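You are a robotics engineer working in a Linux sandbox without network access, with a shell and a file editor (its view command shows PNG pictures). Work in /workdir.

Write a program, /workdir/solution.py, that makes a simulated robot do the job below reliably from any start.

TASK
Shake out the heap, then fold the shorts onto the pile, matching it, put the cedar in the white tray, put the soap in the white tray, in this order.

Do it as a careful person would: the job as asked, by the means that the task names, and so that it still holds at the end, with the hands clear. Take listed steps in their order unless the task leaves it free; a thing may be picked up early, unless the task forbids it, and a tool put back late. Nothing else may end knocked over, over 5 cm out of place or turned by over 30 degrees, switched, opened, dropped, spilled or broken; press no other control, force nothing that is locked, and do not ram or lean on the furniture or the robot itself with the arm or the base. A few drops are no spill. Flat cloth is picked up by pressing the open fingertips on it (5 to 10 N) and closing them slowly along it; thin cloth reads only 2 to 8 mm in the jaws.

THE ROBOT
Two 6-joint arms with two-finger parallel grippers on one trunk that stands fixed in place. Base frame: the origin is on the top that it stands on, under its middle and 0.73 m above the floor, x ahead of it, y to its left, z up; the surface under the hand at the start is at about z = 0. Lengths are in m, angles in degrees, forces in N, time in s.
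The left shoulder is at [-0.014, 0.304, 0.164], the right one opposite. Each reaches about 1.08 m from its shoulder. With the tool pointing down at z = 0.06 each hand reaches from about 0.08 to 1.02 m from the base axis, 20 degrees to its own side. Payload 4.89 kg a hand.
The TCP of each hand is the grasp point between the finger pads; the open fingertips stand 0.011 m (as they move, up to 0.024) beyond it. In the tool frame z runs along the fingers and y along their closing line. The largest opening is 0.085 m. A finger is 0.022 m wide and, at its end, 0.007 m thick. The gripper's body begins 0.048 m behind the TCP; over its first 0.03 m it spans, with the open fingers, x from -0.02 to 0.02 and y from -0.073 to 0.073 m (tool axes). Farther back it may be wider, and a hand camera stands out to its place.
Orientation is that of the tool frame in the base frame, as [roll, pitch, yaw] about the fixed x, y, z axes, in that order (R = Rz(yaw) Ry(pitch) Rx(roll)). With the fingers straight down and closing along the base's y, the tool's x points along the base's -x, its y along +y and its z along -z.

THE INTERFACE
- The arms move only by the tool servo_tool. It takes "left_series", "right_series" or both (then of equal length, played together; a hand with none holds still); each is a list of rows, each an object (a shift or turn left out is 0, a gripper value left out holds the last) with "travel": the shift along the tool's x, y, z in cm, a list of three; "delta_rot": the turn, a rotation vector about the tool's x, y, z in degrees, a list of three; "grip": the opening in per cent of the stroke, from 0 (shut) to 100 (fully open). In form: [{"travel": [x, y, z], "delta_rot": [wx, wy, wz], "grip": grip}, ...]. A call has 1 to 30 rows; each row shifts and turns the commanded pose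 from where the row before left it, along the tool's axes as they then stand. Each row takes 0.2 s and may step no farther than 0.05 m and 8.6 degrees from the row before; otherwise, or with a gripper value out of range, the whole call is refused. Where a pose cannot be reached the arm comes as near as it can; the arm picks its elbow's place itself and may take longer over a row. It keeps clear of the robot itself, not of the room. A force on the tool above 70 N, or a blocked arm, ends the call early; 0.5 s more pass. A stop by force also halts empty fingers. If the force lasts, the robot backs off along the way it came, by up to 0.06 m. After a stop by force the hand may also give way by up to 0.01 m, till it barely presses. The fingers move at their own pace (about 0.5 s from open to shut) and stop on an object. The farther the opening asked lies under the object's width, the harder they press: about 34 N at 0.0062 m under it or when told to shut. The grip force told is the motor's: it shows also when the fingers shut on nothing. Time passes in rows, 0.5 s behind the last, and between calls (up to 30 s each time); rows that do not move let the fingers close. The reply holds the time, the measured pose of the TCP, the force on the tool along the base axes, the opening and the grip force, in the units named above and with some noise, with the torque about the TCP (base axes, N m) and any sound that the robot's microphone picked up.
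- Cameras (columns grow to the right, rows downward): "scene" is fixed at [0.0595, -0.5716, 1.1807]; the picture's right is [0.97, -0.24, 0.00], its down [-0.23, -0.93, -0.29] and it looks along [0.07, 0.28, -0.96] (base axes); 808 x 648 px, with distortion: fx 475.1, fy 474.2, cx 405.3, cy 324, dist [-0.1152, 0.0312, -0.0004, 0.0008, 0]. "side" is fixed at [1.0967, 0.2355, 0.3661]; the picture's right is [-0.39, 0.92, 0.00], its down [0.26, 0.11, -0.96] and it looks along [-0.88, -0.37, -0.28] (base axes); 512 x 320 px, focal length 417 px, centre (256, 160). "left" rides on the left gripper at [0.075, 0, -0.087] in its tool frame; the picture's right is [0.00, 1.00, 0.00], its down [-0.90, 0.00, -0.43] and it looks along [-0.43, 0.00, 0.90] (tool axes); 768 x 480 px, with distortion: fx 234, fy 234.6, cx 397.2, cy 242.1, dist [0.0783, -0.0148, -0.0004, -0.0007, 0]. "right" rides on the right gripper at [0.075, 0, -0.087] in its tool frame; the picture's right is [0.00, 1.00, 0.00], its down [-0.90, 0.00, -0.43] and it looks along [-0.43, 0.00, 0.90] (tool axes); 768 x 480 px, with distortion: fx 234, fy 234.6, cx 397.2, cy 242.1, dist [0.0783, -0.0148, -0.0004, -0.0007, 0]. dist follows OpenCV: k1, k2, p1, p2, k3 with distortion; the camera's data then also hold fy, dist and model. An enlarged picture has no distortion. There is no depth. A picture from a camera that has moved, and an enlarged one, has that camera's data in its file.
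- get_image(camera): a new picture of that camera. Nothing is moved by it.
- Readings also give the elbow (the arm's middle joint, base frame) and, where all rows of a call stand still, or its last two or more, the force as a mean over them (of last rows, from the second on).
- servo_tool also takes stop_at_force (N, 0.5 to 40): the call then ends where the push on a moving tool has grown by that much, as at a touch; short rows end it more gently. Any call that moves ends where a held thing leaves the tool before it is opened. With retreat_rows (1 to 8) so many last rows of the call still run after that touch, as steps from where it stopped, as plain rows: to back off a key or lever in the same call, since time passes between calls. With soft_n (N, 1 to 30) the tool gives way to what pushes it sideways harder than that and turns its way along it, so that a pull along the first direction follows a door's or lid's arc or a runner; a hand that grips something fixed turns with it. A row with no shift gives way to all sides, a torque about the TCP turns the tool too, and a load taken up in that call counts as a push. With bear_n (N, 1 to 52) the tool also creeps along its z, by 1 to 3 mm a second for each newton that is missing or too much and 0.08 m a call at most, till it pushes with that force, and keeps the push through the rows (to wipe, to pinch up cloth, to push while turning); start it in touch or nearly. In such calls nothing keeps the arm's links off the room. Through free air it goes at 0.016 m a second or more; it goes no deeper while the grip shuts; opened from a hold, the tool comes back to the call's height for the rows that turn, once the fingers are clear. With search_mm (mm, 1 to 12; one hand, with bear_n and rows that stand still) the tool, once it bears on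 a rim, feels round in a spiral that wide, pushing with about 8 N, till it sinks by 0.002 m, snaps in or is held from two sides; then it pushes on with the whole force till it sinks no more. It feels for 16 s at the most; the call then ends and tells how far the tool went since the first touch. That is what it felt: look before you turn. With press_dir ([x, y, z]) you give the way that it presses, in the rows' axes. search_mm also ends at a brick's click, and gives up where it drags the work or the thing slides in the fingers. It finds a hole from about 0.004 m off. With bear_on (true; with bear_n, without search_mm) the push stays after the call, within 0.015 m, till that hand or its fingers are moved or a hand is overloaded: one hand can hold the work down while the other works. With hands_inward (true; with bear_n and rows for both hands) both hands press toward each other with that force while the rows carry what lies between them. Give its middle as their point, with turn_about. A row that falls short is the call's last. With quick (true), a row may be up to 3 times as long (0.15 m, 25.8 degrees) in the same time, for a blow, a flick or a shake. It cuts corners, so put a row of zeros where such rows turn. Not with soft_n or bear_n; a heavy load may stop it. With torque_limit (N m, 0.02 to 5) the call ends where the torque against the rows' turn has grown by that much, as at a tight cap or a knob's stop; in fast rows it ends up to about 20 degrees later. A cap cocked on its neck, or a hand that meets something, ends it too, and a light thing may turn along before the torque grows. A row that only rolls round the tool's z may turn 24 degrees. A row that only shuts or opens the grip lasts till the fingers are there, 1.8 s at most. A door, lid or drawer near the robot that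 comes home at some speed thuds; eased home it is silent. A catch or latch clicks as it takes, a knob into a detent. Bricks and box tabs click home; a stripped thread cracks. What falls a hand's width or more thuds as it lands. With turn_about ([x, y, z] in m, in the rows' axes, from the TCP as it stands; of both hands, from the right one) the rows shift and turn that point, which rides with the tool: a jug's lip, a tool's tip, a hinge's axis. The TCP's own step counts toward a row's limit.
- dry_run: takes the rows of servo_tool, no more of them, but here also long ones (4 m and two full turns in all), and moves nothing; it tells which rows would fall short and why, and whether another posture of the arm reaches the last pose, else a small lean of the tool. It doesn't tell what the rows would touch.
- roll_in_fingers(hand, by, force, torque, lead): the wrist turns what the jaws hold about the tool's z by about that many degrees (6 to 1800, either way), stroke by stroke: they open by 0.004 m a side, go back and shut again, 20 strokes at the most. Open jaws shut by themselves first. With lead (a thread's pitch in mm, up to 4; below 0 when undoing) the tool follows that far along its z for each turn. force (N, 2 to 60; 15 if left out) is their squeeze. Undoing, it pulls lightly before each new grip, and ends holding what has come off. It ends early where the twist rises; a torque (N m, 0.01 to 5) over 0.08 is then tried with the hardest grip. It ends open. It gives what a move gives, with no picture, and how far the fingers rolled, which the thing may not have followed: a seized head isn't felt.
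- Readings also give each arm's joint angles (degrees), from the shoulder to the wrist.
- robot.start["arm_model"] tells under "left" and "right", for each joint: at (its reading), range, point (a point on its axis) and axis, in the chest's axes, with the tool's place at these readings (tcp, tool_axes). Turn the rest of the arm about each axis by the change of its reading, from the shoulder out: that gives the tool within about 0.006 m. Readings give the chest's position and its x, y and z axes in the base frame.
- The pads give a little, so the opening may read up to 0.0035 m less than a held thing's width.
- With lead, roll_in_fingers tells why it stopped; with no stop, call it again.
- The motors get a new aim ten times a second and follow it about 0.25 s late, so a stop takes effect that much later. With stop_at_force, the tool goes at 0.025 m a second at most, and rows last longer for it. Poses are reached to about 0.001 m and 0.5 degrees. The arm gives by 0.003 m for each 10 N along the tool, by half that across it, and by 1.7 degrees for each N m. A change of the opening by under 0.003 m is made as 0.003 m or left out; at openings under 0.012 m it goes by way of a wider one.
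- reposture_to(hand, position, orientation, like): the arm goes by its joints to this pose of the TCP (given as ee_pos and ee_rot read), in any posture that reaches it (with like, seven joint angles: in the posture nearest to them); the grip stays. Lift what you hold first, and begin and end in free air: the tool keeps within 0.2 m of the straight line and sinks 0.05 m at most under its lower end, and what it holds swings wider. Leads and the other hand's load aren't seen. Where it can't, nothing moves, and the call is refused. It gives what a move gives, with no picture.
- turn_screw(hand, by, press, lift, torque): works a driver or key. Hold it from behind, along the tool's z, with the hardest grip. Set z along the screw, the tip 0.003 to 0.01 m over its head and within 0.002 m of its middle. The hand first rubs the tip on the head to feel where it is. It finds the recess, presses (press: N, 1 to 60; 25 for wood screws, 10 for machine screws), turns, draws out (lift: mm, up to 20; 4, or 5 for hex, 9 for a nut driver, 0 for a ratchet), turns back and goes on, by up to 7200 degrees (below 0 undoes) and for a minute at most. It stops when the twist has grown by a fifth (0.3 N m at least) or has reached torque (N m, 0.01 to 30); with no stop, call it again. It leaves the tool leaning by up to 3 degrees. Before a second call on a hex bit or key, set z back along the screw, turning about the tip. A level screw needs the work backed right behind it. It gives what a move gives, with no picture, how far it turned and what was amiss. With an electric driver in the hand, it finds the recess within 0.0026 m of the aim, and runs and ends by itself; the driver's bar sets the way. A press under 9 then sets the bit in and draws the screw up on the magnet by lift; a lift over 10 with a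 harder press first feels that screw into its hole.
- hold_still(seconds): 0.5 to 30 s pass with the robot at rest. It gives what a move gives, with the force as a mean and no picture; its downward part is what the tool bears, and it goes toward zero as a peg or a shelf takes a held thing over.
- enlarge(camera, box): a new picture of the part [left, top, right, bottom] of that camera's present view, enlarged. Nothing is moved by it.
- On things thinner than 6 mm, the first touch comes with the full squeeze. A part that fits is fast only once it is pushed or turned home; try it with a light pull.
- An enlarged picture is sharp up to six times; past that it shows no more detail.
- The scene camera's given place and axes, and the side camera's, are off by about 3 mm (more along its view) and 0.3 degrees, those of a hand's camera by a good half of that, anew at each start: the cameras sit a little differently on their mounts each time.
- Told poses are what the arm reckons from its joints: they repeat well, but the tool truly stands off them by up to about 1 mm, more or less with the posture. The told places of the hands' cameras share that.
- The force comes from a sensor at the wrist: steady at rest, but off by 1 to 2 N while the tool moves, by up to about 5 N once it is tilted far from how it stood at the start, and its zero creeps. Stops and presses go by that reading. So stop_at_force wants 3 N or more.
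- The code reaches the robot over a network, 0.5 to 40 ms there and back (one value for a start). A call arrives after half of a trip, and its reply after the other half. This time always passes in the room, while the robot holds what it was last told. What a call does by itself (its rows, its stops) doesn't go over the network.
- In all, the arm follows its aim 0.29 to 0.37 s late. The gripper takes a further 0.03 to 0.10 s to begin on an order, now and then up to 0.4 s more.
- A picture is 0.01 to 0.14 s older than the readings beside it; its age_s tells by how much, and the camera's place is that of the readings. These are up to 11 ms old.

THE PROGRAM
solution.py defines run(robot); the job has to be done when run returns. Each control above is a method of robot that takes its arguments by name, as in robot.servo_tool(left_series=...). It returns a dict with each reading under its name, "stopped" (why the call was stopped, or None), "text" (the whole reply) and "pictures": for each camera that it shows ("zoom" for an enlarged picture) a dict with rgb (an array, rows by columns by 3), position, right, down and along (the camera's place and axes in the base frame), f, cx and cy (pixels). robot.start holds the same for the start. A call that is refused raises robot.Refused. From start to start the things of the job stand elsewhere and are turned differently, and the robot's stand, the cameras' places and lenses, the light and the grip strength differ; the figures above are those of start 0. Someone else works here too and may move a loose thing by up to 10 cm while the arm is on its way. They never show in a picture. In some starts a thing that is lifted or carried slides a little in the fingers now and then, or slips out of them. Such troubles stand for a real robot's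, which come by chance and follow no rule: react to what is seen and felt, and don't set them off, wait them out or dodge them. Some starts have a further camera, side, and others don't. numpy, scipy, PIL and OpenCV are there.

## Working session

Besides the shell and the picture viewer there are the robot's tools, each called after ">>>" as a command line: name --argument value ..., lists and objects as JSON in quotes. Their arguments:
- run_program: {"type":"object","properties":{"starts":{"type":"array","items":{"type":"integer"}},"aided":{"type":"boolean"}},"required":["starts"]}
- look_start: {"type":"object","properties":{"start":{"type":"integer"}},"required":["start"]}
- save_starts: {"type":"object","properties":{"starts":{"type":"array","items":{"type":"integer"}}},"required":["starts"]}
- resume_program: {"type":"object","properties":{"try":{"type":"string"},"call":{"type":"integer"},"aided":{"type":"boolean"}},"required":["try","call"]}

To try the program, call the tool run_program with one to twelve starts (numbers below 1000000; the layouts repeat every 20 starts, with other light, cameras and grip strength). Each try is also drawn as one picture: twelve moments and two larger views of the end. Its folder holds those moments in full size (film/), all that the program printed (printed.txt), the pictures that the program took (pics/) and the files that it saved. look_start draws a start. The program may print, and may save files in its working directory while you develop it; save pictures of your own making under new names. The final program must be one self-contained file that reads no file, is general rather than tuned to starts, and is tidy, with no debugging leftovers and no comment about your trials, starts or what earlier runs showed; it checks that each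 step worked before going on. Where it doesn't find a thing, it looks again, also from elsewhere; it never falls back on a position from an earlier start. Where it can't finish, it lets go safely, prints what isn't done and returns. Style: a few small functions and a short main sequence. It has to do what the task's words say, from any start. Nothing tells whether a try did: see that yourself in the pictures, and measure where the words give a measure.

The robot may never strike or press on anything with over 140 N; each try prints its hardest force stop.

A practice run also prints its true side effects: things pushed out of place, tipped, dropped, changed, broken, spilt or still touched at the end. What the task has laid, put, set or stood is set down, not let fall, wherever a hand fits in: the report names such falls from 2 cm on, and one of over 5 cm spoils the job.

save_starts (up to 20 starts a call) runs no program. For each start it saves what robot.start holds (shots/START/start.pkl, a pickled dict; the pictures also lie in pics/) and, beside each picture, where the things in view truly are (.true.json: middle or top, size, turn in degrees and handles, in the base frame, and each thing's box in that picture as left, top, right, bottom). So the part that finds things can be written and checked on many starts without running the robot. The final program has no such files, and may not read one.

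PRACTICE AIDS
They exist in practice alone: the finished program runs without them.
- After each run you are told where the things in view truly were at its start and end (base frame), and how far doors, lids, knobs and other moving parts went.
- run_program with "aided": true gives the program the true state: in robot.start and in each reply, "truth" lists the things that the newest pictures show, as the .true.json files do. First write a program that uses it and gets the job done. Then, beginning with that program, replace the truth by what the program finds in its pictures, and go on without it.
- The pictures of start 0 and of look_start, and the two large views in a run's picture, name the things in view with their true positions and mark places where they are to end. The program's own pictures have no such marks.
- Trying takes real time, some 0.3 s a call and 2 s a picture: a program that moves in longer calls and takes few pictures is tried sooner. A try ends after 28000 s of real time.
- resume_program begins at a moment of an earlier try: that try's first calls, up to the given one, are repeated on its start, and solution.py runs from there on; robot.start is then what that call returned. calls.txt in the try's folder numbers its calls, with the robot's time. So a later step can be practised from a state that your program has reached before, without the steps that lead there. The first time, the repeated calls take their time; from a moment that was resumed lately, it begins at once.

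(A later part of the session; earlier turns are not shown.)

>>> run_program --starts '[5,8,9,17]' --aided true

```text
start 5: the program crashed; ended at 842 s after 313 calls; force stops 0; side effects: none; picture: runs/022_start5/film.png
truly, at the start (base frame, m): green shorts middle [0.311, -0.311, 0.033], its own corners (two of the hem, then the upper outer ends) [[0.357, -0.321, 0.001], [0.348, -0.192, 0.001], [0.243, -0.193, 0.006], [0.218, -0.341, 0.002]], the middle of its top edge [0.291, -0.235, 0.001], 18% lying open; cedar middle [0.491, 0.022, 0.02], turned 102.0 degrees; cedar dish top [0.469, 0.236, 0.012], turned 96.0 degrees; soap middle [0.483, 0.102, 0.018], turned 87.0 degrees; white tray middle [0.469, 0.236, 0.017], turned 96.0 degrees; linen board middle [0.323, 0.126, 0.004], turned 96.0 degrees; folded orange shorts middle [0.271, 0.124, 0.032], turned 97.0 degrees; folded orange shorts middle [0.289, 0.124, 0.016], turned 95.0 degrees
truly, at the end (base frame, m): green shorts middle [0.412, -0.328, 0.004], its own corners (two of the hem, then the upper outer ends) [[0.599, -0.438, -0.087], [0.566, -0.431, -0.075], [0.334, -0.128, 0.002], [0.381, -0.17, 0.032]], the middle of its top edge [0.213, -0.195, 0.017], 43% lying open; cedar middle [0.491, 0.022, 0.02], turned 102.0 degrees; cedar dish top [0.469, 0.236, 0.012], turned 96.0 degrees; soap middle [0.483, 0.102, 0.018], turned 87.0 degrees; folded orange shorts middle [0.271, 0.124, 0.032], turned 97.0 degrees; folded orange shorts middle [0.289, 0.124, 0.016], turned 95.0 degrees; linen board middle [0.323, 0.126, 0.004], turned 96.0 degrees; white tray middle [0.469, 0.236, 0.017], turned 96.0 degrees
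.162 0.281 0.356 0.355]
lies 0.5 [ 0.178 -0.683] 70.9 0.192 [0.109 0.172 0.152 0.147]
waist [ 0.507 -0.155] [ 0.319 -0.586] 0.47021806 0.05614202 False
tip [ 0.40805385 -0.3606329 ] [ 0.408 -0.342] 0.5545485119698644
lies 0 [ 0.277 -0.363] -91.3 0.09 [0.208 0.25  0.24  0.219]
lies 0.5 [ 0.397 -0.842] 92.5 0.172 [0.124 0.13  0.168 0.227]
tip [ 0.4342713  -0.37605318] [ 0.429 -0.357] 0.5421303312403555
lies 0 [ 0.387 -0.363] -119.6 0.116 [0.138 0.188 0.233 0.244]
lies 0.5 [ 0.376 -0.854] 88.5 0.187 [0.131 0.169 0.223 0.244]
tip [ 0.47478738 -0.34692562] [ 0.469 -0.33 ] 0.5706891429970304
lies 0 [ 0.081 -0.123] -79.8 0.104 [0.164 0.193 0.221 0.242]
lies 0.5 [ 0.092 -0.39 ] -1.9 0.208 [0.588 0.537 0.419 0.29 ]
waist [ 0.247 -0.145] [ 0.346 -0.541] 0.40818748 0.10113737 True
tip [ 0.358434   -0.35374397] [ 0.351 -0.336] 0.561365205153103
lies 0 [ 0.349 -0.346] -106.6 0.074 [0.135 0.131 0.222 0.256]
lies 0.5 [ 0.331 -0.382] -77.7 0.188 [0.18  0.298 0.25  0.279]
tip [ 0.35053542 -0.37071282] [ 0.348 -0.352] 0.5480918654543055
lies 0 [ 0.325 -0.364] -98.6 0.092 [0.228 0.274 0.249 0.218]
lies 0.5 [ 0.374 -0.821] 83.4 0.165 [0.154 0.188 0.218 0.266]
tip [ 0.42362186 -0.33084354] [ 0.424 -0.315] 0.5799018816301116
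lies 0 [ 0.03  -0.224] -39.9 0.213 [0.131 0.199 0.229 0.264]
lies 0.5 [ 0.089 -0.405] -0.3 0.128 [0.567 0.505 0.483 0.463]
waist [ 0.524 -0.225] [ 0.526 -0.588] 0.3630055 0.01196951 True
lies 0 [ 0.496 -0.107] -159.7 0.226 [0.19  0.279 0.367 0.352]
lies 0.5 [ 0.179 -0.393] -0.0 0.015 [0.385 0.433 0.471 0.501]
lies 0 [ 0.189 -0.215] -60.0 0.037 [0.191 0.228 0.269 0.279]
Traceback (most recent call last):
  File "solution.py", line 3, in run
    def run(robot): prog.run(wrap.Log(robot))
                    ~~~~~~~~^^^^^^^^^^^^^^^^^
  File "/workdir/dev/prog.py", line 508, in run
    step(arms)
    ~~~~^^^^^^
  File "/workdir/dev/prog.py", line 423, in fold_shorts
    pile = find_pile(arms)
  File "/workdir/dev/prog.py", line 395, in find_pile
    if pose := pile_pose(look_at_pile(arms, y)):
               ~~~~~~~~~^^^^^^^^^^^^^^^^^^^^^^^
  File "/workdir/dev/prog.py", line 236, in pile_pose
    score += sharpness[row:row + rows, column:column + columns]
ValueError: operands could not be broadcast together with shapes (200,360) (0,360) (200,360)

start 8: the program crashed; ended at 439 s after 163 calls; force stops 0; side effects: none; picture: runs/022_start8/film.png
truly, at the start (base frame, m): green shorts middle [0.299, -0.319, 0.033], its own corners (two of the hem, then the upper outer ends) [[0.253, -0.309, 0.001], [0.262, -0.438, 0.001], [0.367, -0.437, 0.006], [0.392, -0.289, 0.002]], the middle of its top edge [0.319, -0.395, 0.001], 18% lying open; cedar middle [0.467, -0.05, 0.02], turned 93.0 degrees; cedar dish top [0.479, 0.164, 0.012], turned 87.0 degrees; soap middle [0.471, 0.03, 0.018], turned 78.0 degrees; linen board middle [0.317, 0.078, 0.004], turned 87.0 degrees; white tray middle [0.479, 0.164, 0.017], turned 87.0 degrees; folded orange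 shorts middle [0.265, 0.085, 0.032], turned 88.0 degrees; folded orange shorts middle [0.285, 0.084, 0.016], turned 85.0 degrees
truly, at the end (base frame, m): green shorts middle [0.409, -0.335, 0.008], its own corners (two of the hem, then the upper outer ends) [[0.561, -0.445, -0.082], [0.598, -0.416, -0.088], [0.352, -0.224, 0.012], [0.356, -0.253, 0.014]], the middle of its top edge [0.214, -0.202, 0.006], 40% lying open; cedar middle [0.467, -0.05, 0.02], turned 93.0 degrees; cedar dish top [0.479, 0.164, 0.012], turned 87.0 degrees; soap middle [0.471, 0.03, 0.018], turned 78.0 degrees; folded orange shorts middle [0.265, 0.085, 0.032], turned 88.0 degrees; folded orange shorts middle [0.285, 0.084, 0.016], turned 85.0 degrees; linen board middle [0.317, 0.078, 0.004], turned 87.0 degrees; white tray middle [0.479, 0.164, 0.017], turned 87.0 degrees
0.168]
waist [ 0.542 -0.222] [ 0.544 -0.395] 0.17301157 0.0026818803 True
tip [ 0.42101875 -0.39748845] [ 0.418 -0.381] 0.5210250080375332
lies 0 [ 0.217 -0.417] -81.8 0.071 [0.268 0.274 0.259 0.237]
lies 0.5 [ 0.261 -0.676] 32.5 0.16 [0.46  0.43  0.387 0.221]
tip [ 0.49115732 -0.3049226 ] [ 0.491 -0.289] 0.6115896453480716
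lies 0 [ 0.075 -0.121] -67.4 0.164 [0.145 0.265 0.269 0.271]
lies 0.5 [ 0.108 -0.706] 54.0 0.19 [0.081 0.137 0.193 0.246]
waist [ 0.352 -0.111] [ 0.495 -0.464] 0.3808648 0.014293766 True
tip [ 0.3064561  -0.32378158] [ 0.309 -0.304] 0.5977619203103265
WARN 98 {'between': (-0.005, 'fing', 'sh', 5)}
TROUBLE the left hand did not get there
WARN 99 {'between': (0.004, 'fing', 'sh', 0)}
lies 0 [ 0.284 -0.256] -101.7 0.149 [0.241 0.255 0.254 0.227]
lies 0.5 [ 0.248 -0.412] -7.1 0.13 [0.279 0.346 0.318 0.256]
waist [ 0.528 -0.342] [ 0.489 -0.561] 0.22244547 0.0026702695 False
tip [ 0.38589308 -0.3179071 ] [ 0.386 -0.299] 0.5945546781388995
lies 0 [ 0.085 -0.118] -75.4 0.147 [0.08  0.131 0.172 0.148]
lies 0.5 [ 0.118 -0.108] -63.5 0.264 [0.076 0.126 0.173 0.146]
waist [ 0.393 -0.353] [ 0.524 -0.556] 0.24159884 0.009569605 True
tip [ 0.32551578 -0.2448538 ] [ 0.327 -0.226] 0.666577089369548
lies 0 [ 0.081 -0.126] -56.5 0.222 [0.103 0.154 0.212 0.262]
lies 0.5 [ 0.079 -0.409] 0.7 0.154 [0.593 0.572 0.535 0.517]
waist [ 0.535 -0.221] [ 0.542 -0.589] 0.36806652 0.0066210986 True
lies 0 [ 0.523 -0.111] -163.4 0.238 [0.161 0.251 0.332 0.321]
lies 0.5 [ 0.17  -0.393] -1.5 0.011 [0.39  0.438 0.483 0.513]
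lies 0 [ 0.178 -0.223] -57.8 0.038 [0.19  0.24  0.263 0.278]
Traceback (most recent call last):
  File "solution.py", line 3, in run
    def run(robot): prog.run(wrap.Log(robot))
                    ~~~~~~~~^^^^^^^^^^^^^^^^^
  File "/workdir/dev/prog.py", line 508, in run
    step(arms)
    ~~~~^^^^^^
  File "/workdir/dev/prog.py", line 423, in fold_shorts
    pile = find_pile(arms)
  File "/workdir/dev/prog.py", line 395, in find_pile
    if pose := pile_pose(look_at_pile(arms, y)):
               ~~~~~~~~~^^^^^^^^^^^^^^^^^^^^^^^
  File "/workdir/dev/prog.py", line 236, in pile_pose
    score += sharpness[row:row + rows, column:column + columns]
ValueError: operands could not be broadcast together with shapes (200,360) (0,360) (200,360)

start 9: the program crashed; ended at 259 s after 97 calls; force stops 0; side effects: none; picture: runs/022_start9/film.png
truly, at the start (base frame, m): green shorts middle [0.299, -0.269, 0.033], its own corners (two of the hem, then the upper outer ends) [[0.253, -0.259, 0.001], [0.262, -0.388, 0.001], [0.367, -0.387, 0.006], [0.392, -0.239, 0.002]], the middle of its top edge [0.319, -0.345, 0.001], 18% lying open; cedar middle [0.464, 0.042, 0.02], turned 90.0 degrees; cedar dish top [0.487, 0.256, 0.012], turned 84.0 degrees; soap middle [0.472, 0.121, 0.018], turned 75.0 degrees; white tray middle [0.487, 0.256, 0.017], turned 84.0 degrees; linen board middle [0.32, 0.178, 0.004], turned 84.0 degrees; folded orange shorts middle [0.269, 0.187, 0.032], turned 85.0 degrees; folded orange shorts middle [0.288, 0.181, 0.016], turned 83.0 degrees
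truly, at the end (base frame, m): green shorts middle [0.409, -0.331, 0.007], its own corners (two of the hem, then the upper outer ends) [[0.557, -0.417, -0.091], [0.598, -0.434, -0.089], [0.364, -0.203, 0.013], [0.364, -0.234, 0.016]], the middle of its top edge [0.207, -0.191, 0.016], 40% lying open; cedar middle [0.464, 0.042, 0.02], turned 90.0 degrees; cedar dish top [0.487, 0.256, 0.012], turned 84.0 degrees; soap middle [0.472, 0.121, 0.018], turned 75.0 degrees; folded orange shorts middle [0.269, 0.187, 0.032], turned 85.0 degrees; folded orange shorts middle [0.288, 0.181, 0.016], turned 83.0 degrees; linen board middle [0.32, 0.178, 0.004], turned 84.0 degrees; white tray middle [0.487, 0.256, 0.017], turned 84.0 degrees
lies 0 [ 0.139 -0.157] -70.5 0.173 [0.165 0.199 0.204 0.186]
lies 0.5 [ 0.171 -0.148] -48.9 0.212 [0.15  0.21  0.215 0.178]
lies 0 [ 0.324 -0.375] -86.8 0.105 [0.144 0.172 0.155 0.177]
tip [ 0.46344078 -0.30757004] [ 0.462 -0.289] 0.6067311237003067
lies 0 [ 0.091 -0.123] -73.9 0.132 [0.175 0.256 0.353 0.413]
lies 0.5 [ 0.181 -0.703] 74.7 0.259 [0.116 0.166 0.141 0.155]
waist [ 0.552 -0.239] [ 0.433 -0.455] 0.24661104 0.00689753 True
tip [ 0.3078249  -0.33855748] [ 0.306 -0.321] 0.5815888674608258
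WARN 38 {'between': (-0.012, 'fing', 'sh', 5)}
TROUBLE the left hand did not get there
WARN 39 {'between': (0.004, 'fing', 'sh', 0)}
lies 0 [ 0.266 -0.313] -81.3 0.193 [0.197 0.204 0.226 0.199]
lies 0.5 [ 0.267 -0.374] -27.6 0.194 [0.201 0.256 0.234 0.107]
waist [ 0.48  -0.346] [ 0.542 -0.5  ] 0.16601206 0.02027565 True
tip [ 0.3853478  -0.37275463] [ 0.389 -0.352] 0.544255778039322
lies 0 [ 0.338 -0.366] -92.8 0.063 [0.153 0.175 0.158 0.176]
tip [ 0.35041082 -0.3230556 ] [ 0.342 -0.306] 0.5906471242090154
WARN 65 {'between': (0.017, 'fing', 'sh', 3)}
lies 0 [ 0.082 -0.134] -63.3 0.216 [0.122 0.186 0.251 0.296]
lies 0.5 [ 0.075 -0.405] -6.2 0.141 [0.593 0.564 0.543 0.526]
waist [ 0.534 -0.245] [ 0.534 -0.609] 0.36400002 0.003000021 True
lies 0 [ 0.487 -0.099] -159.1 0.24 [0.175 0.285 0.371 0.362]
lies 0.5 [ 0.165 -0.394] -0.2 0.011 [0.394 0.445 0.488 0.517]
lies 0 [ 0.182 -0.212] -59.3 0.045 [0.181 0.238 0.261 0.276]
Traceback (most recent call last):
  File "solution.py", line 3, in run
    def run(robot): prog.run(wrap.Log(robot))
                    ~~~~~~~~^^^^^^^^^^^^^^^^^
  File "/workdir/dev/prog.py", line 508, in run
    step(arms)
    ~~~~^^^^^^
  File "/workdir/dev/prog.py", line 423, in fold_shorts
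    pile = find_pile(arms)
  File "/workdir/dev/prog.py", line 395, in find_pile
    if pose := pile_pose(look_at_pile(arms, y)):
               ~~~~~~~~~^^^^^^^^^^^^^^^^^^^^^^^
  File "/workdir/dev/prog.py", line 236, in pile_pose
    score += sharpness[row:row + rows, column:column + columns]
ValueError: operands could not be broadcast together with shapes (200,360) (0,360) (200,360)

start 17: the program ran to its end; ended at 407 s after 200 calls; force stops 0; side effects: none; picture: runs/022_start17/film.png
truly, at the start (base frame, m): green shorts middle [0.299, -0.269, 0.033], its own corners (two of the hem, then the upper outer ends) [[0.253, -0.259, 0.001], [0.262, -0.388, 0.001], [0.367, -0.387, 0.006], [0.392, -0.239, 0.002]], the middle of its top edge [0.319, -0.345, 0.001], 18% lying open; cedar middle [0.457, -0.007, 0.02], turned 87.0 degrees; cedar dish top [0.49, 0.205, 0.012], turned 81.0 degrees; soap middle [0.47, 0.072, 0.018], turned 72.0 degrees; folded orange shorts middle [0.27, 0.147, 0.032], turned 82.0 degrees; linen board middle [0.321, 0.135, 0.004], turned 81.0 degrees; folded orange shorts middle [0.287, 0.138, 0.016], turned 80.0 degrees; white tray middle [0.49, 0.205, 0.017], turned 81.0 degrees
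truly, at the end (base frame, m): green shorts middle [0.372, -0.644, 0.008], its own corners (two of the hem, then the upper outer ends) [[0.389, -0.73, 0.005], [0.264, -0.368, 0.017], [0.444, -0.448, 0.003], [0.476, -0.732, 0.002]], the middle of its top edge [0.507, -0.589, 0.006], 48% lying open; cedar middle [0.457, -0.007, 0.02], turned 87.0 degrees; cedar dish top [0.49, 0.205, 0.012], turned 81.0 degrees; soap middle [0.47, 0.072, 0.018], turned 72.0 degrees; white tray middle [0.49, 0.205, 0.017], turned 81.0 degrees; folded orange shorts middle [0.27, 0.147, 0.032], turned 82.0 degrees; linen board middle [0.321, 0.135, 0.004], turned 81.0 degrees; folded orange shorts middle [0.287, 0.138, 0.016], turned 80.0 degrees
t hand did not get there
lies 0 [ 0.225 -0.382] -108.0 0.138 [0.172 0.272 0.353 0.326]
lies 0.5 [ 0.193 -0.44 ] -41.6 0.109 [0.233 0.286 0.299 0.269]
WARN 133 {'right self': (-0.001, 13), 'right mast': (0.019, 13)}
TROUBLE the right hand did not get there
lies 0 [ 0.226 -0.382] -108.3 0.139 [0.174 0.272 0.354 0.328]
lies 0.5 [ 0.193 -0.44 ] -41.8 0.11 [0.233 0.287 0.299 0.269]
WARN 140 {'right self': (-0.003, 13), 'right mast': (0.016, 13)}
TROUBLE the right hand did not get there
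lies 0 [ 0.225 -0.383] -107.8 0.138 [0.172 0.272 0.354 0.326]
lies 0.5 [ 0.194 -0.439] -41.7 0.11 [0.234 0.286 0.299 0.269]
WARN 147 {'right self': (-0.002, 13), 'right mast': (0.016, 13)}
TROUBLE the right hand did not get there
lies 0 [ 0.226 -0.382] -108.1 0.139 [0.172 0.272 0.353 0.327]
lies 0.5 [ 0.193 -0.44 ] -41.6 0.109 [0.233 0.286 0.299 0.269]
WARN 154 {'right self': (-0.003, 13), 'right mast': (0.015, 13)}
TROUBLE the right hand did not get there
lies 0 [ 0.225 -0.382] -108.1 0.139 [0.173 0.272 0.353 0.327]
lies 0.5 [ 0.193 -0.44 ] -41.7 0.109 [0.233 0.286 0.3   0.269]
WARN 161 {'right self': (-0.002, 13), 'right mast': (0.017, 13)}
TROUBLE the right hand did not get there
lies 0 [ 0.224 -0.383] -107.7 0.138 [0.173 0.273 0.354 0.326]
lies 0.5 [ 0.193 -0.44 ] -41.7 0.109 [0.234 0.286 0.3   0.269]
WARN 168 {'right self': (-0.003, 13), 'right mast': (0.016, 13)}
TROUBLE the right hand did not get there
lies 0 [ 0.226 -0.382] -108.2 0.139 [0.171 0.272 0.354 0.327]
lies 0.5 [ 0.194 -0.439] -41.8 0.11 [0.232 0.286 0.298 0.269]
WARN 175 {'right self': (-0.002, 13), 'right mast': (0.018, 13)}
TROUBLE the right hand did not get there
lies 0 [ 0.224 -0.383] -107.7 0.138 [0.172 0.271 0.354 0.325]
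lies 0.5 [ 0.193 -0.44 ] -41.4 0.11 [0.235 0.286 0.299 0.269]
WARN 182 {'right self': (-0.001, 13), 'right mast': (0.018, 13)}
TROUBLE the right hand did not get there
lies 0 [ 0.226 -0.382] -108.2 0.139 [0.172 0.272 0.353 0.327]
lies 0.5 [ 0.193 -0.439] -41.7 0.11 [0.234 0.286 0.299 0.269]
WARN 189 {'right self': (-0.001, 13), 'right mast': (0.018, 13)}
TROUBLE the right hand did not get there
lies 0 [ 0.225 -0.382] -108.0 0.138 [0.172 0.272 0.353 0.326]
lies 0.5 [ 0.193 -0.439] -41.7 0.109 [0.233 0.286 0.299 0.269]
WARN 196 {'right self': (-0.003, 13), 'right mast': (0.016, 13)}
TROUBLE the right hand did not get there
Stopped (they would not come to lie neatly). Not done: shaking out the shorts and folding them onto the pile; putting the cedar in the tray; putting the soap in the tray
```

```bash
cd /workdir; ls; ls runs | tail -30; cat dev/prog.py
```

```text
dev
pics
runs
shots
solution.py
start0
011_start0
012_start0
013_start0
014_start0
015_start0
016_start0
017_start0
018_start0
019_start0
019_start1
019_start2
020_start0
020_start2
020_start3
021_start10
021_start11
021_start12
021_start14
021_start15
021_start17
021_start4
021_start5
021_start6
021_start7
021_start8
021_start9
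022_start17
022_start5
022_start8
022_start9
"""Shake out the shorts, fold them onto the pile, then put the cedar and the soap in the tray."""
import cv2
import numpy as np
from scipy.spatial.transform import Rotation

HANDS = ("left", "right")
DOWN = Rotation.from_euler("xyz", [180, 0, 180], degrees=True)
RIGHT_BASE = np.array([0.06, -0.42])
LANE = -0.40  # y of the middle of the free table, where both hands can work
REST = {"left": (0.45, 0.22, 0.30, -45, 0, 0), "right": (0.58, LANE, 0.33, 0, -30, 0)}
PINCH_Z = 0.026  # TCP height at which half-open fingertips are just over flat cloth

# Half of the flat shorts: x from the waist toward the hems, y out from the centre seam.
HALF = np.array([(0, 0), (0, 0.187), (0.04, 0.187), (0.13, 0.229), (0.22, 0.255), (0.45, 0.303),
                 (0.465, 0.045), (0.31, 0.017), (0.288, 0)])
FLAT = np.r_[HALF, HALF[::-1] * [1, -1]]
# A folded pair about its middle: x from the waistband toward the cross fold, y to the left.
FOLDED = np.array([(-0.133, -0.156), (0.133, -0.156), (0.136, 0.117), (-0.061, 0.130), (-0.061, 0.054),
                   (-0.091, 0.036), (-0.133, 0.036)])


class Trouble(Exception):
    """A step did not work."""


# ---------------------------------------------------------------- moving
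# A pose is (x, y, z, yaw, tilt, roll). With all angles 0 the fingers point down and close
# along y; tilt swings their tips toward the heading yaw, roll swings them to its left.

def rotation(pose):
    return Rotation.from_euler("ZYX", [pose[3], -pose[4], pose[5]], degrees=True) * DOWN


def unit(degrees):
    return np.array([np.cos(np.radians(degrees)), np.sin(np.radians(degrees))])


def heading(vector):
    return np.degrees(np.arctan2(vector[1], vector[0]))


def turned(points, degrees):
    return np.asarray(points) @ [unit(degrees), unit(degrees + 90)]


def raised(pose, by):
    return np.add(pose, [0, 0, by, 0, 0, 0])


class Arms:
    def __init__(self, robot):
        self.robot, self.now = robot, robot.start

    def pose(self, hand):
        turn = Rotation.from_euler("xyz", self.now[hand + "_ee_rot"], degrees=True) * DOWN.inv()
        return np.r_[self.now[hand + "_ee_pos"], turn.as_euler("ZYX", degrees=True) * [1, -1, 1]]

    def width(self, hand):
        return self.now[hand + "_width"]

    def picture(self, hand):
        return self.robot.get_image(camera=hand)["pictures"][hand]

    def play(self, rows, **options):
        try:
            self.now = self.robot.servo_tool(**{hand + "_series": r for hand, r in rows.items()}, **options)
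        except self.robot.Refused as refusal:
            raise Trouble(refusal)
        if self.now["stopped"] and "stop_at_force" not in options:
            raise Trouble(self.now["stopped"])

    def move(self, step=0.045, grip=None, **ways):
        """Take each named hand through its list of poses, the hands keeping in step."""
        ways = {hand: np.array([self.pose(hand), *way], float) for hand, way in ways.items()}
        rows = {hand: [] for hand in ways}
        for legs in zip(*[zip(way, way[1:]) for way in ways.values()]):
            count = 1 + int(max(max(np.linalg.norm((b - a)[:3]) / step,
                                    np.linalg.norm((b - a)[3:]) / 7.5) for a, b in legs))
            for hand, (a, b) in zip(ways, legs):
                poses = np.linspace(a, b, count + 1)
                rows[hand] += [{"travel": list(100 * rotation(p).inv().apply((q - p)[:3])),
                                "delta_rot": list((rotation(p).inv() * rotation(q)).as_rotvec(degrees=True))}
                               for p, q in zip(poses, poses[1:])]
        for hand in ways if grip is not None else ():
            rows[hand][0]["grip"] = grip
        for first in range(0, max(map(len, rows.values())), 30):
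            self.play({hand: r[first:first + 30] for hand, r in rows.items()})
        for hand, way in ways.items():
            if np.linalg.norm((self.pose(hand) - way[-1])[:3]) > 0.02:
                raise Trouble(f"the {hand} hand did not get there")

    def carry(self, step=0.04, **ways):
        self.move(step, **ways)
        self.check_hold(ways)

    def check_hold(self, hands):
        for hand in hands:
            if self.width(hand) < 0.0012:
                raise Trouble(f"the {hand} hand holds nothing")

    def touch_down(self, hand, depth):
        """Lower a hand that points down until it meets something; gives the height it got to."""
        self.play({hand: [{"travel": [0, 0, 10 * depth]}] * 10}, stop_at_force=4)
        return self.pose(hand)[2]

    def grip(self, hands, opening):
        self.play({hand: [{"grip": opening}] for hand in hands})

    def pinch(self, hands, opening=65):
        """Press the open fingertips on the cloth and close them along it."""
        rows = [{"grip": opening * part} for part in (1, 1, 1, 2 / 3, 1 / 3, 0)]
        self.play({hand: rows for hand in hands}, bear_n=7)
        self.check_hold(hands)

    def shake(self, hands, stroke, times):
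        along = {hand: 100 * rotation(self.pose(hand)).inv().apply([0, 0, stroke]) for hand in hands}
        self.play({hand: [{"travel": list(along[hand] * s)} for s in (1, 0, -1, 0) * times]
                   for hand in hands}, quick=True)
        self.check_hold(hands)

    def let_go(self, hands, opening=45):
        self.grip(hands, opening)
        self.move(**{hand: [raised(self.pose(hand), 0.07)] for hand in hands})


# ---------------------------------------------------------------- seeing
# A map is a picture redrawn as the level plane at some height: rows run along x, columns along y.

CELL = 0.001
ORIGIN = np.array([0.0, -0.86])
GRID = (ORIGIN + CELL * np.moveaxis(np.mgrid[:660, :1360], 0, -1)).astype(np.float32)


def cells(points):
    return np.int32(np.round((points - ORIGIN) / CELL))


def as_map(picture, z, blur=1.4):
    rays = np.dstack([GRID, np.full(GRID.shape[:2], z)]) - picture["position"]
    depth = np.maximum(rays @ picture["along"], 1e-6)
    x, y = rays @ picture["right"] / depth, rays @ picture["down"] / depth
    k1, k2, p1, p2, k3 = picture["dist"]
    r2 = x * x + y * y
    gain = 1 + r2 * (k1 + r2 * (k2 + r2 * k3))
    u = picture["f"] * (x * gain + 2 * p1 * x * y + p2 * (r2 + 2 * x * x)) + picture["cx"]
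    v = picture["fy"] * (y * gain + p1 * (r2 + 2 * y * y) + 2 * p2 * x * y) + picture["cy"]
    image = cv2.remap(np.float32(picture["rgb"]), np.float32(np.where(r2 < 4, u, -9)), np.float32(v), cv2.INTER_LINEAR)
    return cv2.GaussianBlur(image, (0, 0), blur)


def disc(radius):
    return cv2.getStructuringElement(cv2.MORPH_ELLIPSE, (2 * round(radius / CELL) + 1,) * 2)


def cloth_mask(picture, z=0.006):
    """The largest green patch of the map, with the pale sheen along its rims."""
    r, g, b = cv2.split(as_map(picture, z))
    green = cv2.morphologyEx(np.uint8((g - r > 0.04 * g + 2) & (g - b > 0.025 * g + 2)), cv2.MORPH_OPEN, disc(0.004))
    pale = (g - r > -0.04 * g) & (g - b > -0.02 * g) & (g > 60)
    mask = cv2.morphologyEx(green | cv2.dilate(green, disc(0.012)) & pale, cv2.MORPH_CLOSE, disc(0.004))
    outline = max(cv2.findContours(mask, cv2.RETR_EXTERNAL, cv2.CHAIN_APPROX_NONE)[0], key=cv2.contourArea, default=None)
    if outline is None or cv2.contourArea(outline) * CELL ** 2 < 0.002:
        raise Trouble("the shorts are not in view")
    return cv2.drawContours(np.zeros_like(mask), [outline], 0, 1, cv2.FILLED)


def look_at_table(arms):
    arms.move(grip=100, **{hand: [REST[hand]] for hand in HANDS})
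    return arms.picture("right")


def look_at_pile(arms, y=0.13):
    arms.move(left=[(0.36, y, 0.34, 0, -12, 0)], grip=100)
    return arms.picture("left")


def table_edge(picture):
    """The x of the table's front edge: the sharpest darkening across the free table."""
    band = abs(GRID[0, :, 1] - LANE) < 0.28
    profile = np.median(as_map(picture, 0)[:, band, 1], axis=1)
    drop = np.where(abs(GRID[4:, 0, 0] - 0.56) < 0.06, profile[:-4] - profile[4:], 0)
    return GRID[drop.argmax() + 2, 0, 0]


def tip_of(cloth, direction):
    """A spot just inside the cloth's farthest point in that direction, and that point."""
    points = GRID[cv2.morphologyEx(cloth, cv2.MORPH_OPEN, disc(0.004)) > 0]
    tip = points[np.argmax(points @ unit(direction))]
    return points[np.linalg.norm(points - tip, axis=1) < 0.035].mean(0), tip


def waist_corners(cloth, edge):
    """Where to pinch the two waist corners, if the waistband lies straight along the far side."""
    left, right = tip_of(cloth, 40)[1], tip_of(cloth, -40)[1]
    length, yaw = np.linalg.norm(left - right), heading(left - right) - 90
    beyond = ((GRID[cloth > 0] - right) @ unit(yaw)).max()
    filled = cloth[tuple(cells(np.linspace(right, left, 30)[2:-2] - 0.025 * unit(yaw)).T)].all()
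    print('waist', left, right, length, beyond, filled)
    if 0.32 < length < 0.41 and abs(yaw) < 25 and beyond < 0.025 and filled and 0.40 < left[0] < edge + 0.02:
        return left - turned((0.022, 0.014), yaw), right - turned((0.022, -0.014), yaw)


def misfit(cloth, outline, edge):
    """The thickness of the largest piece by which the cloth on the table differs from an outline."""
    model = cv2.fillPoly(np.zeros_like(cloth), [cells(outline)[:, ::-1].copy()], 1)
    return 2 * CELL * cv2.distanceTransform((cloth ^ model) & (GRID[..., 0] < edge - 0.02), cv2.DIST_L2, 3).max()


def lies_as(shape, cloth, yaw, edge):
    """The waist end and the heading of the centre seam, if the shorts lie FLAT or as a HALF about that way."""
    stations, share = np.arange(0.06, 0.25, 0.02), 0.5 if shape is FLAT else 0
    for _ in range(3):
        u, v = turned(GRID[cloth > 0], -yaw).T
        start = np.percentile(u, 0.5)
        slices = [v[abs(u - start - station) < CELL] for station in stations]
        if min(map(len, slices)) == 0:
            return None
        slope, offset = np.polyfit(stations, [s.min() + share * np.ptp(s) for s in slices], 1)
        waist, yaw = turned((start, offset), yaw), yaw + heading((1, slope))
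    print('lies', share, waist.round(3), round(yaw, 1), round(misfit(cloth, waist + turned(shape, yaw), edge), 3), np.round([np.ptp(s) for s in slices], 3)[::3])
    if misfit(cloth, waist + turned(shape, yaw), edge) < 0.045:
        return waist, yaw


def pile_pose(picture):
    """The middle and heading of the top of the pile: where its outline best follows the picture's edges."""
    slopes = np.gradient(as_map(picture, 0.034), axis=(0, 1))
    corner, rows, columns = np.array([0.17, -0.05]), 200, 360
    fits = []
    for yaw in range(-20, 21):
        score, outline = np.zeros((rows, columns), np.float32), corner + turned(FOLDED, yaw)
        for a, b in zip(outline, np.roll(outline, 1, axis=0)):
            nx, ny = np.float32(unit(heading(b - a) + 90))
            sharpness = np.sqrt(cv2.transform(abs(nx * slopes[0] + ny * slopes[1]), np.ones((1, 3))))
            for row, column in cells(np.linspace(a, b, 2 + int(np.linalg.norm(b - a) / 0.008))):
                score += sharpness[row:row + rows, column:column + columns]
        fits.append((score.max() / np.median(score), yaw, np.unravel_index(score.argmax(), score.shape)))
    contrast, yaw, cell = max(fits)
    print('pile', (corner + CELL * np.array(cell)).round(3), yaw, round(contrast, 2))
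    if contrast > 1.8:
        return corner + CELL * np.array(cell), yaw


THINGS = {  # the tone in which it stands out; its width and length; the heights of its foot and top
    "cedar": (lambda r, g, b: 255 * (r - g) / np.maximum(r - b, 90), (0.030, 0.036), (0.012, 0.032)),
    "soap": (lambda r, g, b: 2 * (b - g) + 170, (0.034, 0.044), (0.012, 0.028)),
    "tray": (lambda r, g, b: np.minimum(b - r, 2 * (b - g)) + 200, (0.068, 0.120), (0.016, 0.026)),
}


def footprint(picture, name):
    """The middle of a thing and the heading of its sides nearest to x, or None if it is not in view.

    Maps at its foot and its top overlap in its footprint, which keeps its size over many thresholds.
    """
    tone_of, size, heights = THINGS[name]
    tone = np.min([tone_of(*cv2.split(as_map(picture, z))) for z in heights], axis=0)
    fits = []
    for level in range(60, 255, 2):
        mask = cv2.morphologyEx(np.uint8(tone > level), cv2.MORPH_OPEN, disc(0.001))
        for outline in cv2.findContours(mask, cv2.RETR_LIST, cv2.CHAIN_APPROX_SIMPLE)[0]:
            (column, row), sides, angle = cv2.minAreaRect(outline)
            x, y = ORIGIN + CELL * np.array([row, column])
            if (x < 0.57 and y < 0.42 and np.allclose(np.sort(sides) * CELL, size, rtol=0.05, atol=0.008)
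                    and -cv2.contourArea(outline, oriented=True) > 0.6 * np.prod(sides)):
                fits.append([x, y, (45 - angle) % 90 - 45])
    fits = np.reshape(fits, (-1, 3))
    same = max((fits[np.linalg.norm(fits[:, :2] - fit[:2], axis=1) < 0.008] for fit in fits), key=len, default=[])
    print(name, len(same), len(fits) - len(same), np.median(same, 0).round(3) if len(same) else '')
    if len(same) >= 4:
        return np.median(same[:, :2], axis=0), np.median(same[:, 2])


# ---------------------------------------------------------------- shaking out

def grab_heap(arms, cloth):
    """Take the middle of the heap with the right hand."""
    depth = cv2.distanceTransform(cloth, cv2.DIST_L2, 3) * (np.linalg.norm(GRID - RIGHT_BASE, axis=-1) > 0.2)
    spot = GRID[np.unravel_index(depth.argmax(), depth.shape)]
    tilt = np.interp(np.linalg.norm(spot - RIGHT_BASE), [0.2, 0.45], [-35, 0])
    pose = (*spot, 0.08, heading(spot - RIGHT_BASE), tilt, 0)
    arms.move(right=[raised(pose, 0.07), pose], grip=100)
    arms.grip(["right"], 0)
    if arms.width("right") < 0.002:
        arms.grip(["right"], 80)
        arms.pinch(["right"], 80)


def pinch_at(arms, **spots):
    """Pinch flat cloth at a spot for each named hand, the fingers closing along x."""
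    poses = {hand: (*spot, PINCH_Z, -90, 10 if hand == "left" else -15, 0) for hand, spot in spots.items()}
    arms.move(grip=65, **{hand: [raised(pose, 0.07), pose] for hand, pose in poses.items()})
    arms.pinch(list(spots))


def shake_in_right_hand(arms):
    arms.carry(right=[raised(arms.pose("right"), 0.1), (0.45, -0.30, 0.35, -70, -35, 0),
                      (0.40, -0.20, 0.68, -90, -70, 0)])
    arms.shake(["right"], 0.07, 2)
    arms.carry(right=[(0.40, -0.52, 0.42, -90, -45, 0)])


def lay_trailing(arms):
    """Put the hanging cloth down drawn out along the table, with its lowest tip to the left."""
    arms.move(right=[(0.40, -0.70, 0.07, -90, -25, 0)])
    arms.let_go(["right"])


def catch_other_hem(arms):
    """Draw the hanging cloth out along the table; if it is as long as from hem to hem, pinch its tip."""
    arms.carry(left=[(0.40, -0.22, 0.22, -80, 15, 0)], right=[(0.40, -0.85, 0.22, -90, -35, 0)])
    spot, tip = tip_of(cloth_mask(arms.picture("left")), 90)
    print('tip', spot, tip, np.linalg.norm(np.r_[tip, 0] - arms.pose("right")[:3]))
    if np.linalg.norm(np.r_[tip, 0] - arms.pose("right")[:3]) > 0.57:
        pinch_at(arms, left=spot)
        return True


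def spread(arms, span, end, edge):
    """Shake what both hands hold, hang it over the table's front edge and draw it back flat to x = end."""
    def carry(step, *stations):
        arms.carry(step, left=[(x, LANE + span / 2, z, tilt / 3 - 90, tilt, 0) for x, z, tilt, _ in stations],
                   right=[(x, LANE - span / 2, z, -90, tilt, 0) for x, z, _, tilt in stations])

    carry(0.045, (0.48, 0.50, 45, 0))
    arms.shake(HANDS, 0.06, 3)
    carry(0.04, (edge + 0.07, 0.49, 50, 15), (edge + 0.06, 0.25, 30, -10), (edge + 0.03, 0.06, 15, -15))
    carry(0.03, (edge - 0.02, 0.04, 10, -15), (end, 0.035, 10, -35))
    arms.let_go(HANDS)
    arms.move(left=[(0.30, 0.0, 0.22, -70, 10, 0)], right=[(0.40, -0.66, 0.22, -60, -25, 0)])


# ---------------------------------------------------------------- folding

def halve(arms, waist, yaw, edge):
    """Lift the flat shorts by the centre seam, so that the halves hang together, and draw them onto the table."""
    near, far = [(*waist + along * unit(yaw), PINCH_Z, yaw, -33, 0) for along in (0.036, 0.268)]
    arms.move(grip=65, left=[(0.27, -0.15, 0.14, 0, -33, 0), raised(near, 0.04), near],
              right=[(0.55, -0.42, 0.14, 0, -33, 0), raised(far, 0.04) + [0.02, 0, 0, 0, 0, 0], far])
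    arms.pinch(HANDS)
    out = edge + 0.045
    arms.carry(0.035,
               left=[(0.29, -0.38, 0.10, -5, -30, 0), (0.36, -0.31, 0.19, -30, -12, 0), (0.43, -0.27, 0.32, -55, 20, 0),
                     (0.48, -0.25, 0.52, -75, 50, 0)],
               right=[(0.515, -0.41, 0.07, 0, -40, 0), (0.54, -0.43, 0.13, -25, -40, 0), (0.53, -0.44, 0.22, -55, -30, 0),
                      (0.48, -0.426, 0.372, -90, -30, 0)])
    arms.carry(0.035, left=[(out, -0.27, 0.52, -75, 55, 0), (out, -0.27, 0.2, -75, 35, 0)],
               right=[(out, -0.446, 0.372, -90, -30, 0), (out, -0.446, 0.052, -90, -30, 0)])
    left, right = [], []
    for part in np.linspace(0, 1, 7)[1:]:
        cos, sin = unit(90 * min(1, 1.3 * part))
        x, y = out - 0.285 * part, -0.446 + 0.041 * part
        right.append((x, y, 0.035, -90 + 28 * sin, -25, 0))
        left.append((x - 0.11 * sin, y + 0.183 + 0.02 * part, 0.043 + 0.13 * cos, -75, 35 - 8 * part, 0))
    arms.carry(0.028, left=left, right=right)
    arms.grip(HANDS, 45)
    arms.move(left=[(0.22, -0.15, 0.13, -75, 27, 0)], right=[(0.37, -0.45, 0.11, -62, -25, 0)])


def fold_onto_pile(arms, waist, yaw, pile, pile_yaw):
    """Lift the halved shorts by the line of the cross fold and lay them on the pile, legs underneath."""
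    right, left = waist + turned([(0.263, 0.03), (0.270, 0.23)], yaw)
    span, line = np.linalg.norm(left - right) - 0.002, heading(left - right)
    arms.move(grip=75, left=[(0.53, -0.15, 0.15, line, -15, 0), *[(*left, z, line, -15, 0) for z in (0.08, 0.032)]],
              right=[(*right, z, line, 0, 0) for z in (0.15, 0.08, 0.032)])
    arms.pinch(HANDS, 75)

    def carry(step, *stations):
        arms.carry(step, right=[(x, y, z, line, max(0, tilt / 2), roll) for x, y, z, line, tilt, roll in stations],
                   left=[(*(x, y) + span * unit(line), z, line, tilt, roll) for x, y, z, line, tilt, roll in stations])

    def over_pile(along, z, tilt, roll):
        return *pile + turned((along, -0.127), pile_yaw), z, pile_yaw + line - yaw, tilt, roll

    lean = np.interp(pile[1], [0.08, 0.19], [5, 30])
    carry(0.04, (0.365, -0.39, 0.2, 30, -15, 0), (0.38, -0.33, 0.32, 45, -15, 0), (0.36, -0.2, 0.33, 75, 5, 10),
          over_pile(-0.01, 0.33, lean, 30))
    carry(0.025, over_pile(-0.123, 0.31, lean, 45))
    arms.robot.hold_still(seconds=0.6)
    carry(0.025, over_pile(-0.053, 0.22, lean, 40), over_pile(0.042, 0.145, 5, 35), over_pile(0.127, 0.078, 5, 30))
    arms.grip(HANDS, 45)
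    arms.move(0.03, **{hand: [arms.pose(hand) + [0.035, 0, 0.06, 0, 0, 0]] for hand in HANDS})
    arms.move(left=[REST["left"]], right=[(0.46, -0.25, 0.25, 45, -10, 0)])


def matches_pile(arms, pile, pile_yaw):
    cloth = cloth_mask(look_at_pile(arms, pile[1]), 0.055)
    points = turned(GRID[cloth > 0] - pile, -pile_yaw)
    print('laid', np.percentile(points, [0.1, 99.9], axis=0).T.round(3), misfit(cloth, pile + turned(FOLDED, pile_yaw), 1))
    return True


def find_pile(arms):
    for y in (0.13, 0.05, 0.22):
        if pose := pile_pose(look_at_pile(arms, y)):
            return pose
    raise Trouble("the pile is not in view")


def put_down(arms):
    """After a mishap: bring any cloth that is still held onto the free table, and clear both hands."""
    for hand in sorted(HANDS, key=lambda hand: 0.0012 < arms.width(hand) < 0.03):
        x, y, z = arms.pose(hand)[:3]
        last_to_hold = [0.0012 < arms.width(h) < 0.03 for h in HANDS] == [h == hand for h in HANDS]
        if last_to_hold and (z > 0.06 or x > 0.5):
            arms.move(**{hand: [(0.46, max(y, -0.5), 0.42, -75, 30 if hand == "left" else -25, 0),
                                (0.36, -0.35, 0.3, -75, 25 if hand == "left" else -25, 0),
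                                (0.36, -0.42, 0.07, -75, 15 if hand == "left" else -25, 0)]})
        arms.grip([hand], 45)
        x, y, z, *angles = arms.pose(hand)
        arms.move(**{hand: [(x + 0.03 * (x < 0.4), y, max(z, 0.13), *angles), REST[hand]]})


def fold_shorts(arms):
    """Look at how the shorts lie and take them one stage further, until they lie folded on the pile."""
    edge, tip_side = None, None
    for _ in range(24):
        try:
            picture = look_at_table(arms)
            edge = edge or table_edge(picture)
            cloth = cloth_mask(picture)
            if half := lies_as(HALF, cloth, -63, edge):
                pile = find_pile(arms)
                fold_onto_pile(arms, *half, *pile)
                if matches_pile(arms, *pile):
                    return
                tip_side = None
            elif (flat := lies_as(FLAT, cloth, 0, edge)) and abs(flat[1]) < 15 and 0.15 < flat[0][0] < 0.22:
                halve(arms, *flat, edge)
            elif tip_side == 0 and (corners := waist_corners(cloth, edge)):
                pinch_at(arms, left=corners[0], right=corners[1])
                spread(arms, np.linalg.norm(corners[0] - corners[1]) - 0.003, 0.208, edge)
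            elif tip_side is None or GRID[cloth > 0, 1].max() > -0.06:
                grab_heap(arms, cloth_mask(picture, 0.06))
                shake_in_right_hand(arms)
                lay_trailing(arms)
                tip_side = 90
            else:
                pinch_at(arms, right=tip_of(cloth & (GRID[..., 0] < edge - 0.02), tip_side)[0])
                shake_in_right_hand(arms)
                if catch_other_hem(arms):
                    spread(arms, 0.56, 0.115, edge)
                    tip_side = 0
                else:
                    lay_trailing(arms)
                    tip_side = 90
        except Trouble as trouble:
            print('TROUBLE', trouble)
            put_down(arms)
    raise Trouble("they would not come to lie neatly")


# ---------------------------------------------------------------- cedar and soap

def find(arms, *names):
    """The footprints of the named things, looking from further places until all have been seen."""
    found = dict.fromkeys(names)
    for x, y, z in (0.52, 0.12, 0.24), (0.53, 0.0, 0.14), (0.53, 0.23, 0.14), (0.42, -0.08, 0.24), (0.42, 0.28, 0.24):
        arms.move(left=[(x, y, z, 0, -15, 0)], grip=100)
        picture = arms.picture("left")
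        found = {name: found[name] or footprint(picture, name) for name in names}
        if all(found.values()):
            return found.values()
    raise Trouble("not in view: " + ", ".join(name for name in names if not found[name]))


def pick(arms, name, spot, yaw, twist):
    """Grip a small thing low down with the left hand, after a last look from just above it."""
    opening = (THINGS[name][1][1] + 0.014) / 0.00085
    for _ in range(3):
        arms.move(left=[(*spot, 0.095, yaw, 0, 0)], grip=opening)
        aim, (spot, yaw) = spot, footprint(arms.picture("left"), name) or (spot, yaw)
        if np.linalg.norm(spot - aim) < 0.01:
            break
    arms.move(left=[(*spot, 0.075, yaw + twist, 0, 0)])
    if arms.touch_down("left", 0.062) > 0.046:
        raise Trouble(f"the fingers did not get round the {name}")
    arms.move(left=[raised(arms.pose("left"), 0.011)])
    arms.grip(["left"], 0)
    if arms.width("left") < 0.012:
        raise Trouble(f"the fingers missed the {name}")


def put_in_tray(arms, name, side):
    """Set a thing down in the tray's left (side 1) or right (side -1) half, and look that it is there."""
    for attempt in range(7):
        (spot, yaw), (tray, tray_yaw) = find(arms, name, "tray")
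        if all(abs(turned(spot - tray, -tray_yaw)) < [0.02, 0.045]):
            return
        try:
            pick(arms, name, spot, yaw, -90 if attempt % 3 == 2 else 0)
            over = raised(arms.pose("left"), 0.036)
            arms.carry(left=[over, (*tray + turned((0, 0.024 * side), tray_yaw), over[2], tray_yaw, 0, 0)])
            arms.touch_down("left", 0.05)
        except Trouble as trouble:
            print('TROUBLE', trouble)
        arms.let_go(["left"], min(100, (arms.width("left") + 0.008) / 0.00085))
    raise Trouble("it would not stay in the tray")


def run(robot):
    arms = Arms(robot)
    steps = [("shaking out the shorts and folding them onto the pile", fold_shorts),
             ("putting the cedar in the tray", lambda arms: put_in_tray(arms, "cedar", 1)),
             ("putting the soap in the tray", lambda arms: put_in_tray(arms, "soap", -1))]
    for number, (_, step) in enumerate(steps):
        try:
            step(arms)
        except Trouble as trouble:
            print(f"Stopped ({trouble}). Not done:", "; ".join(name for name, _ in steps[number:]))
            return
```

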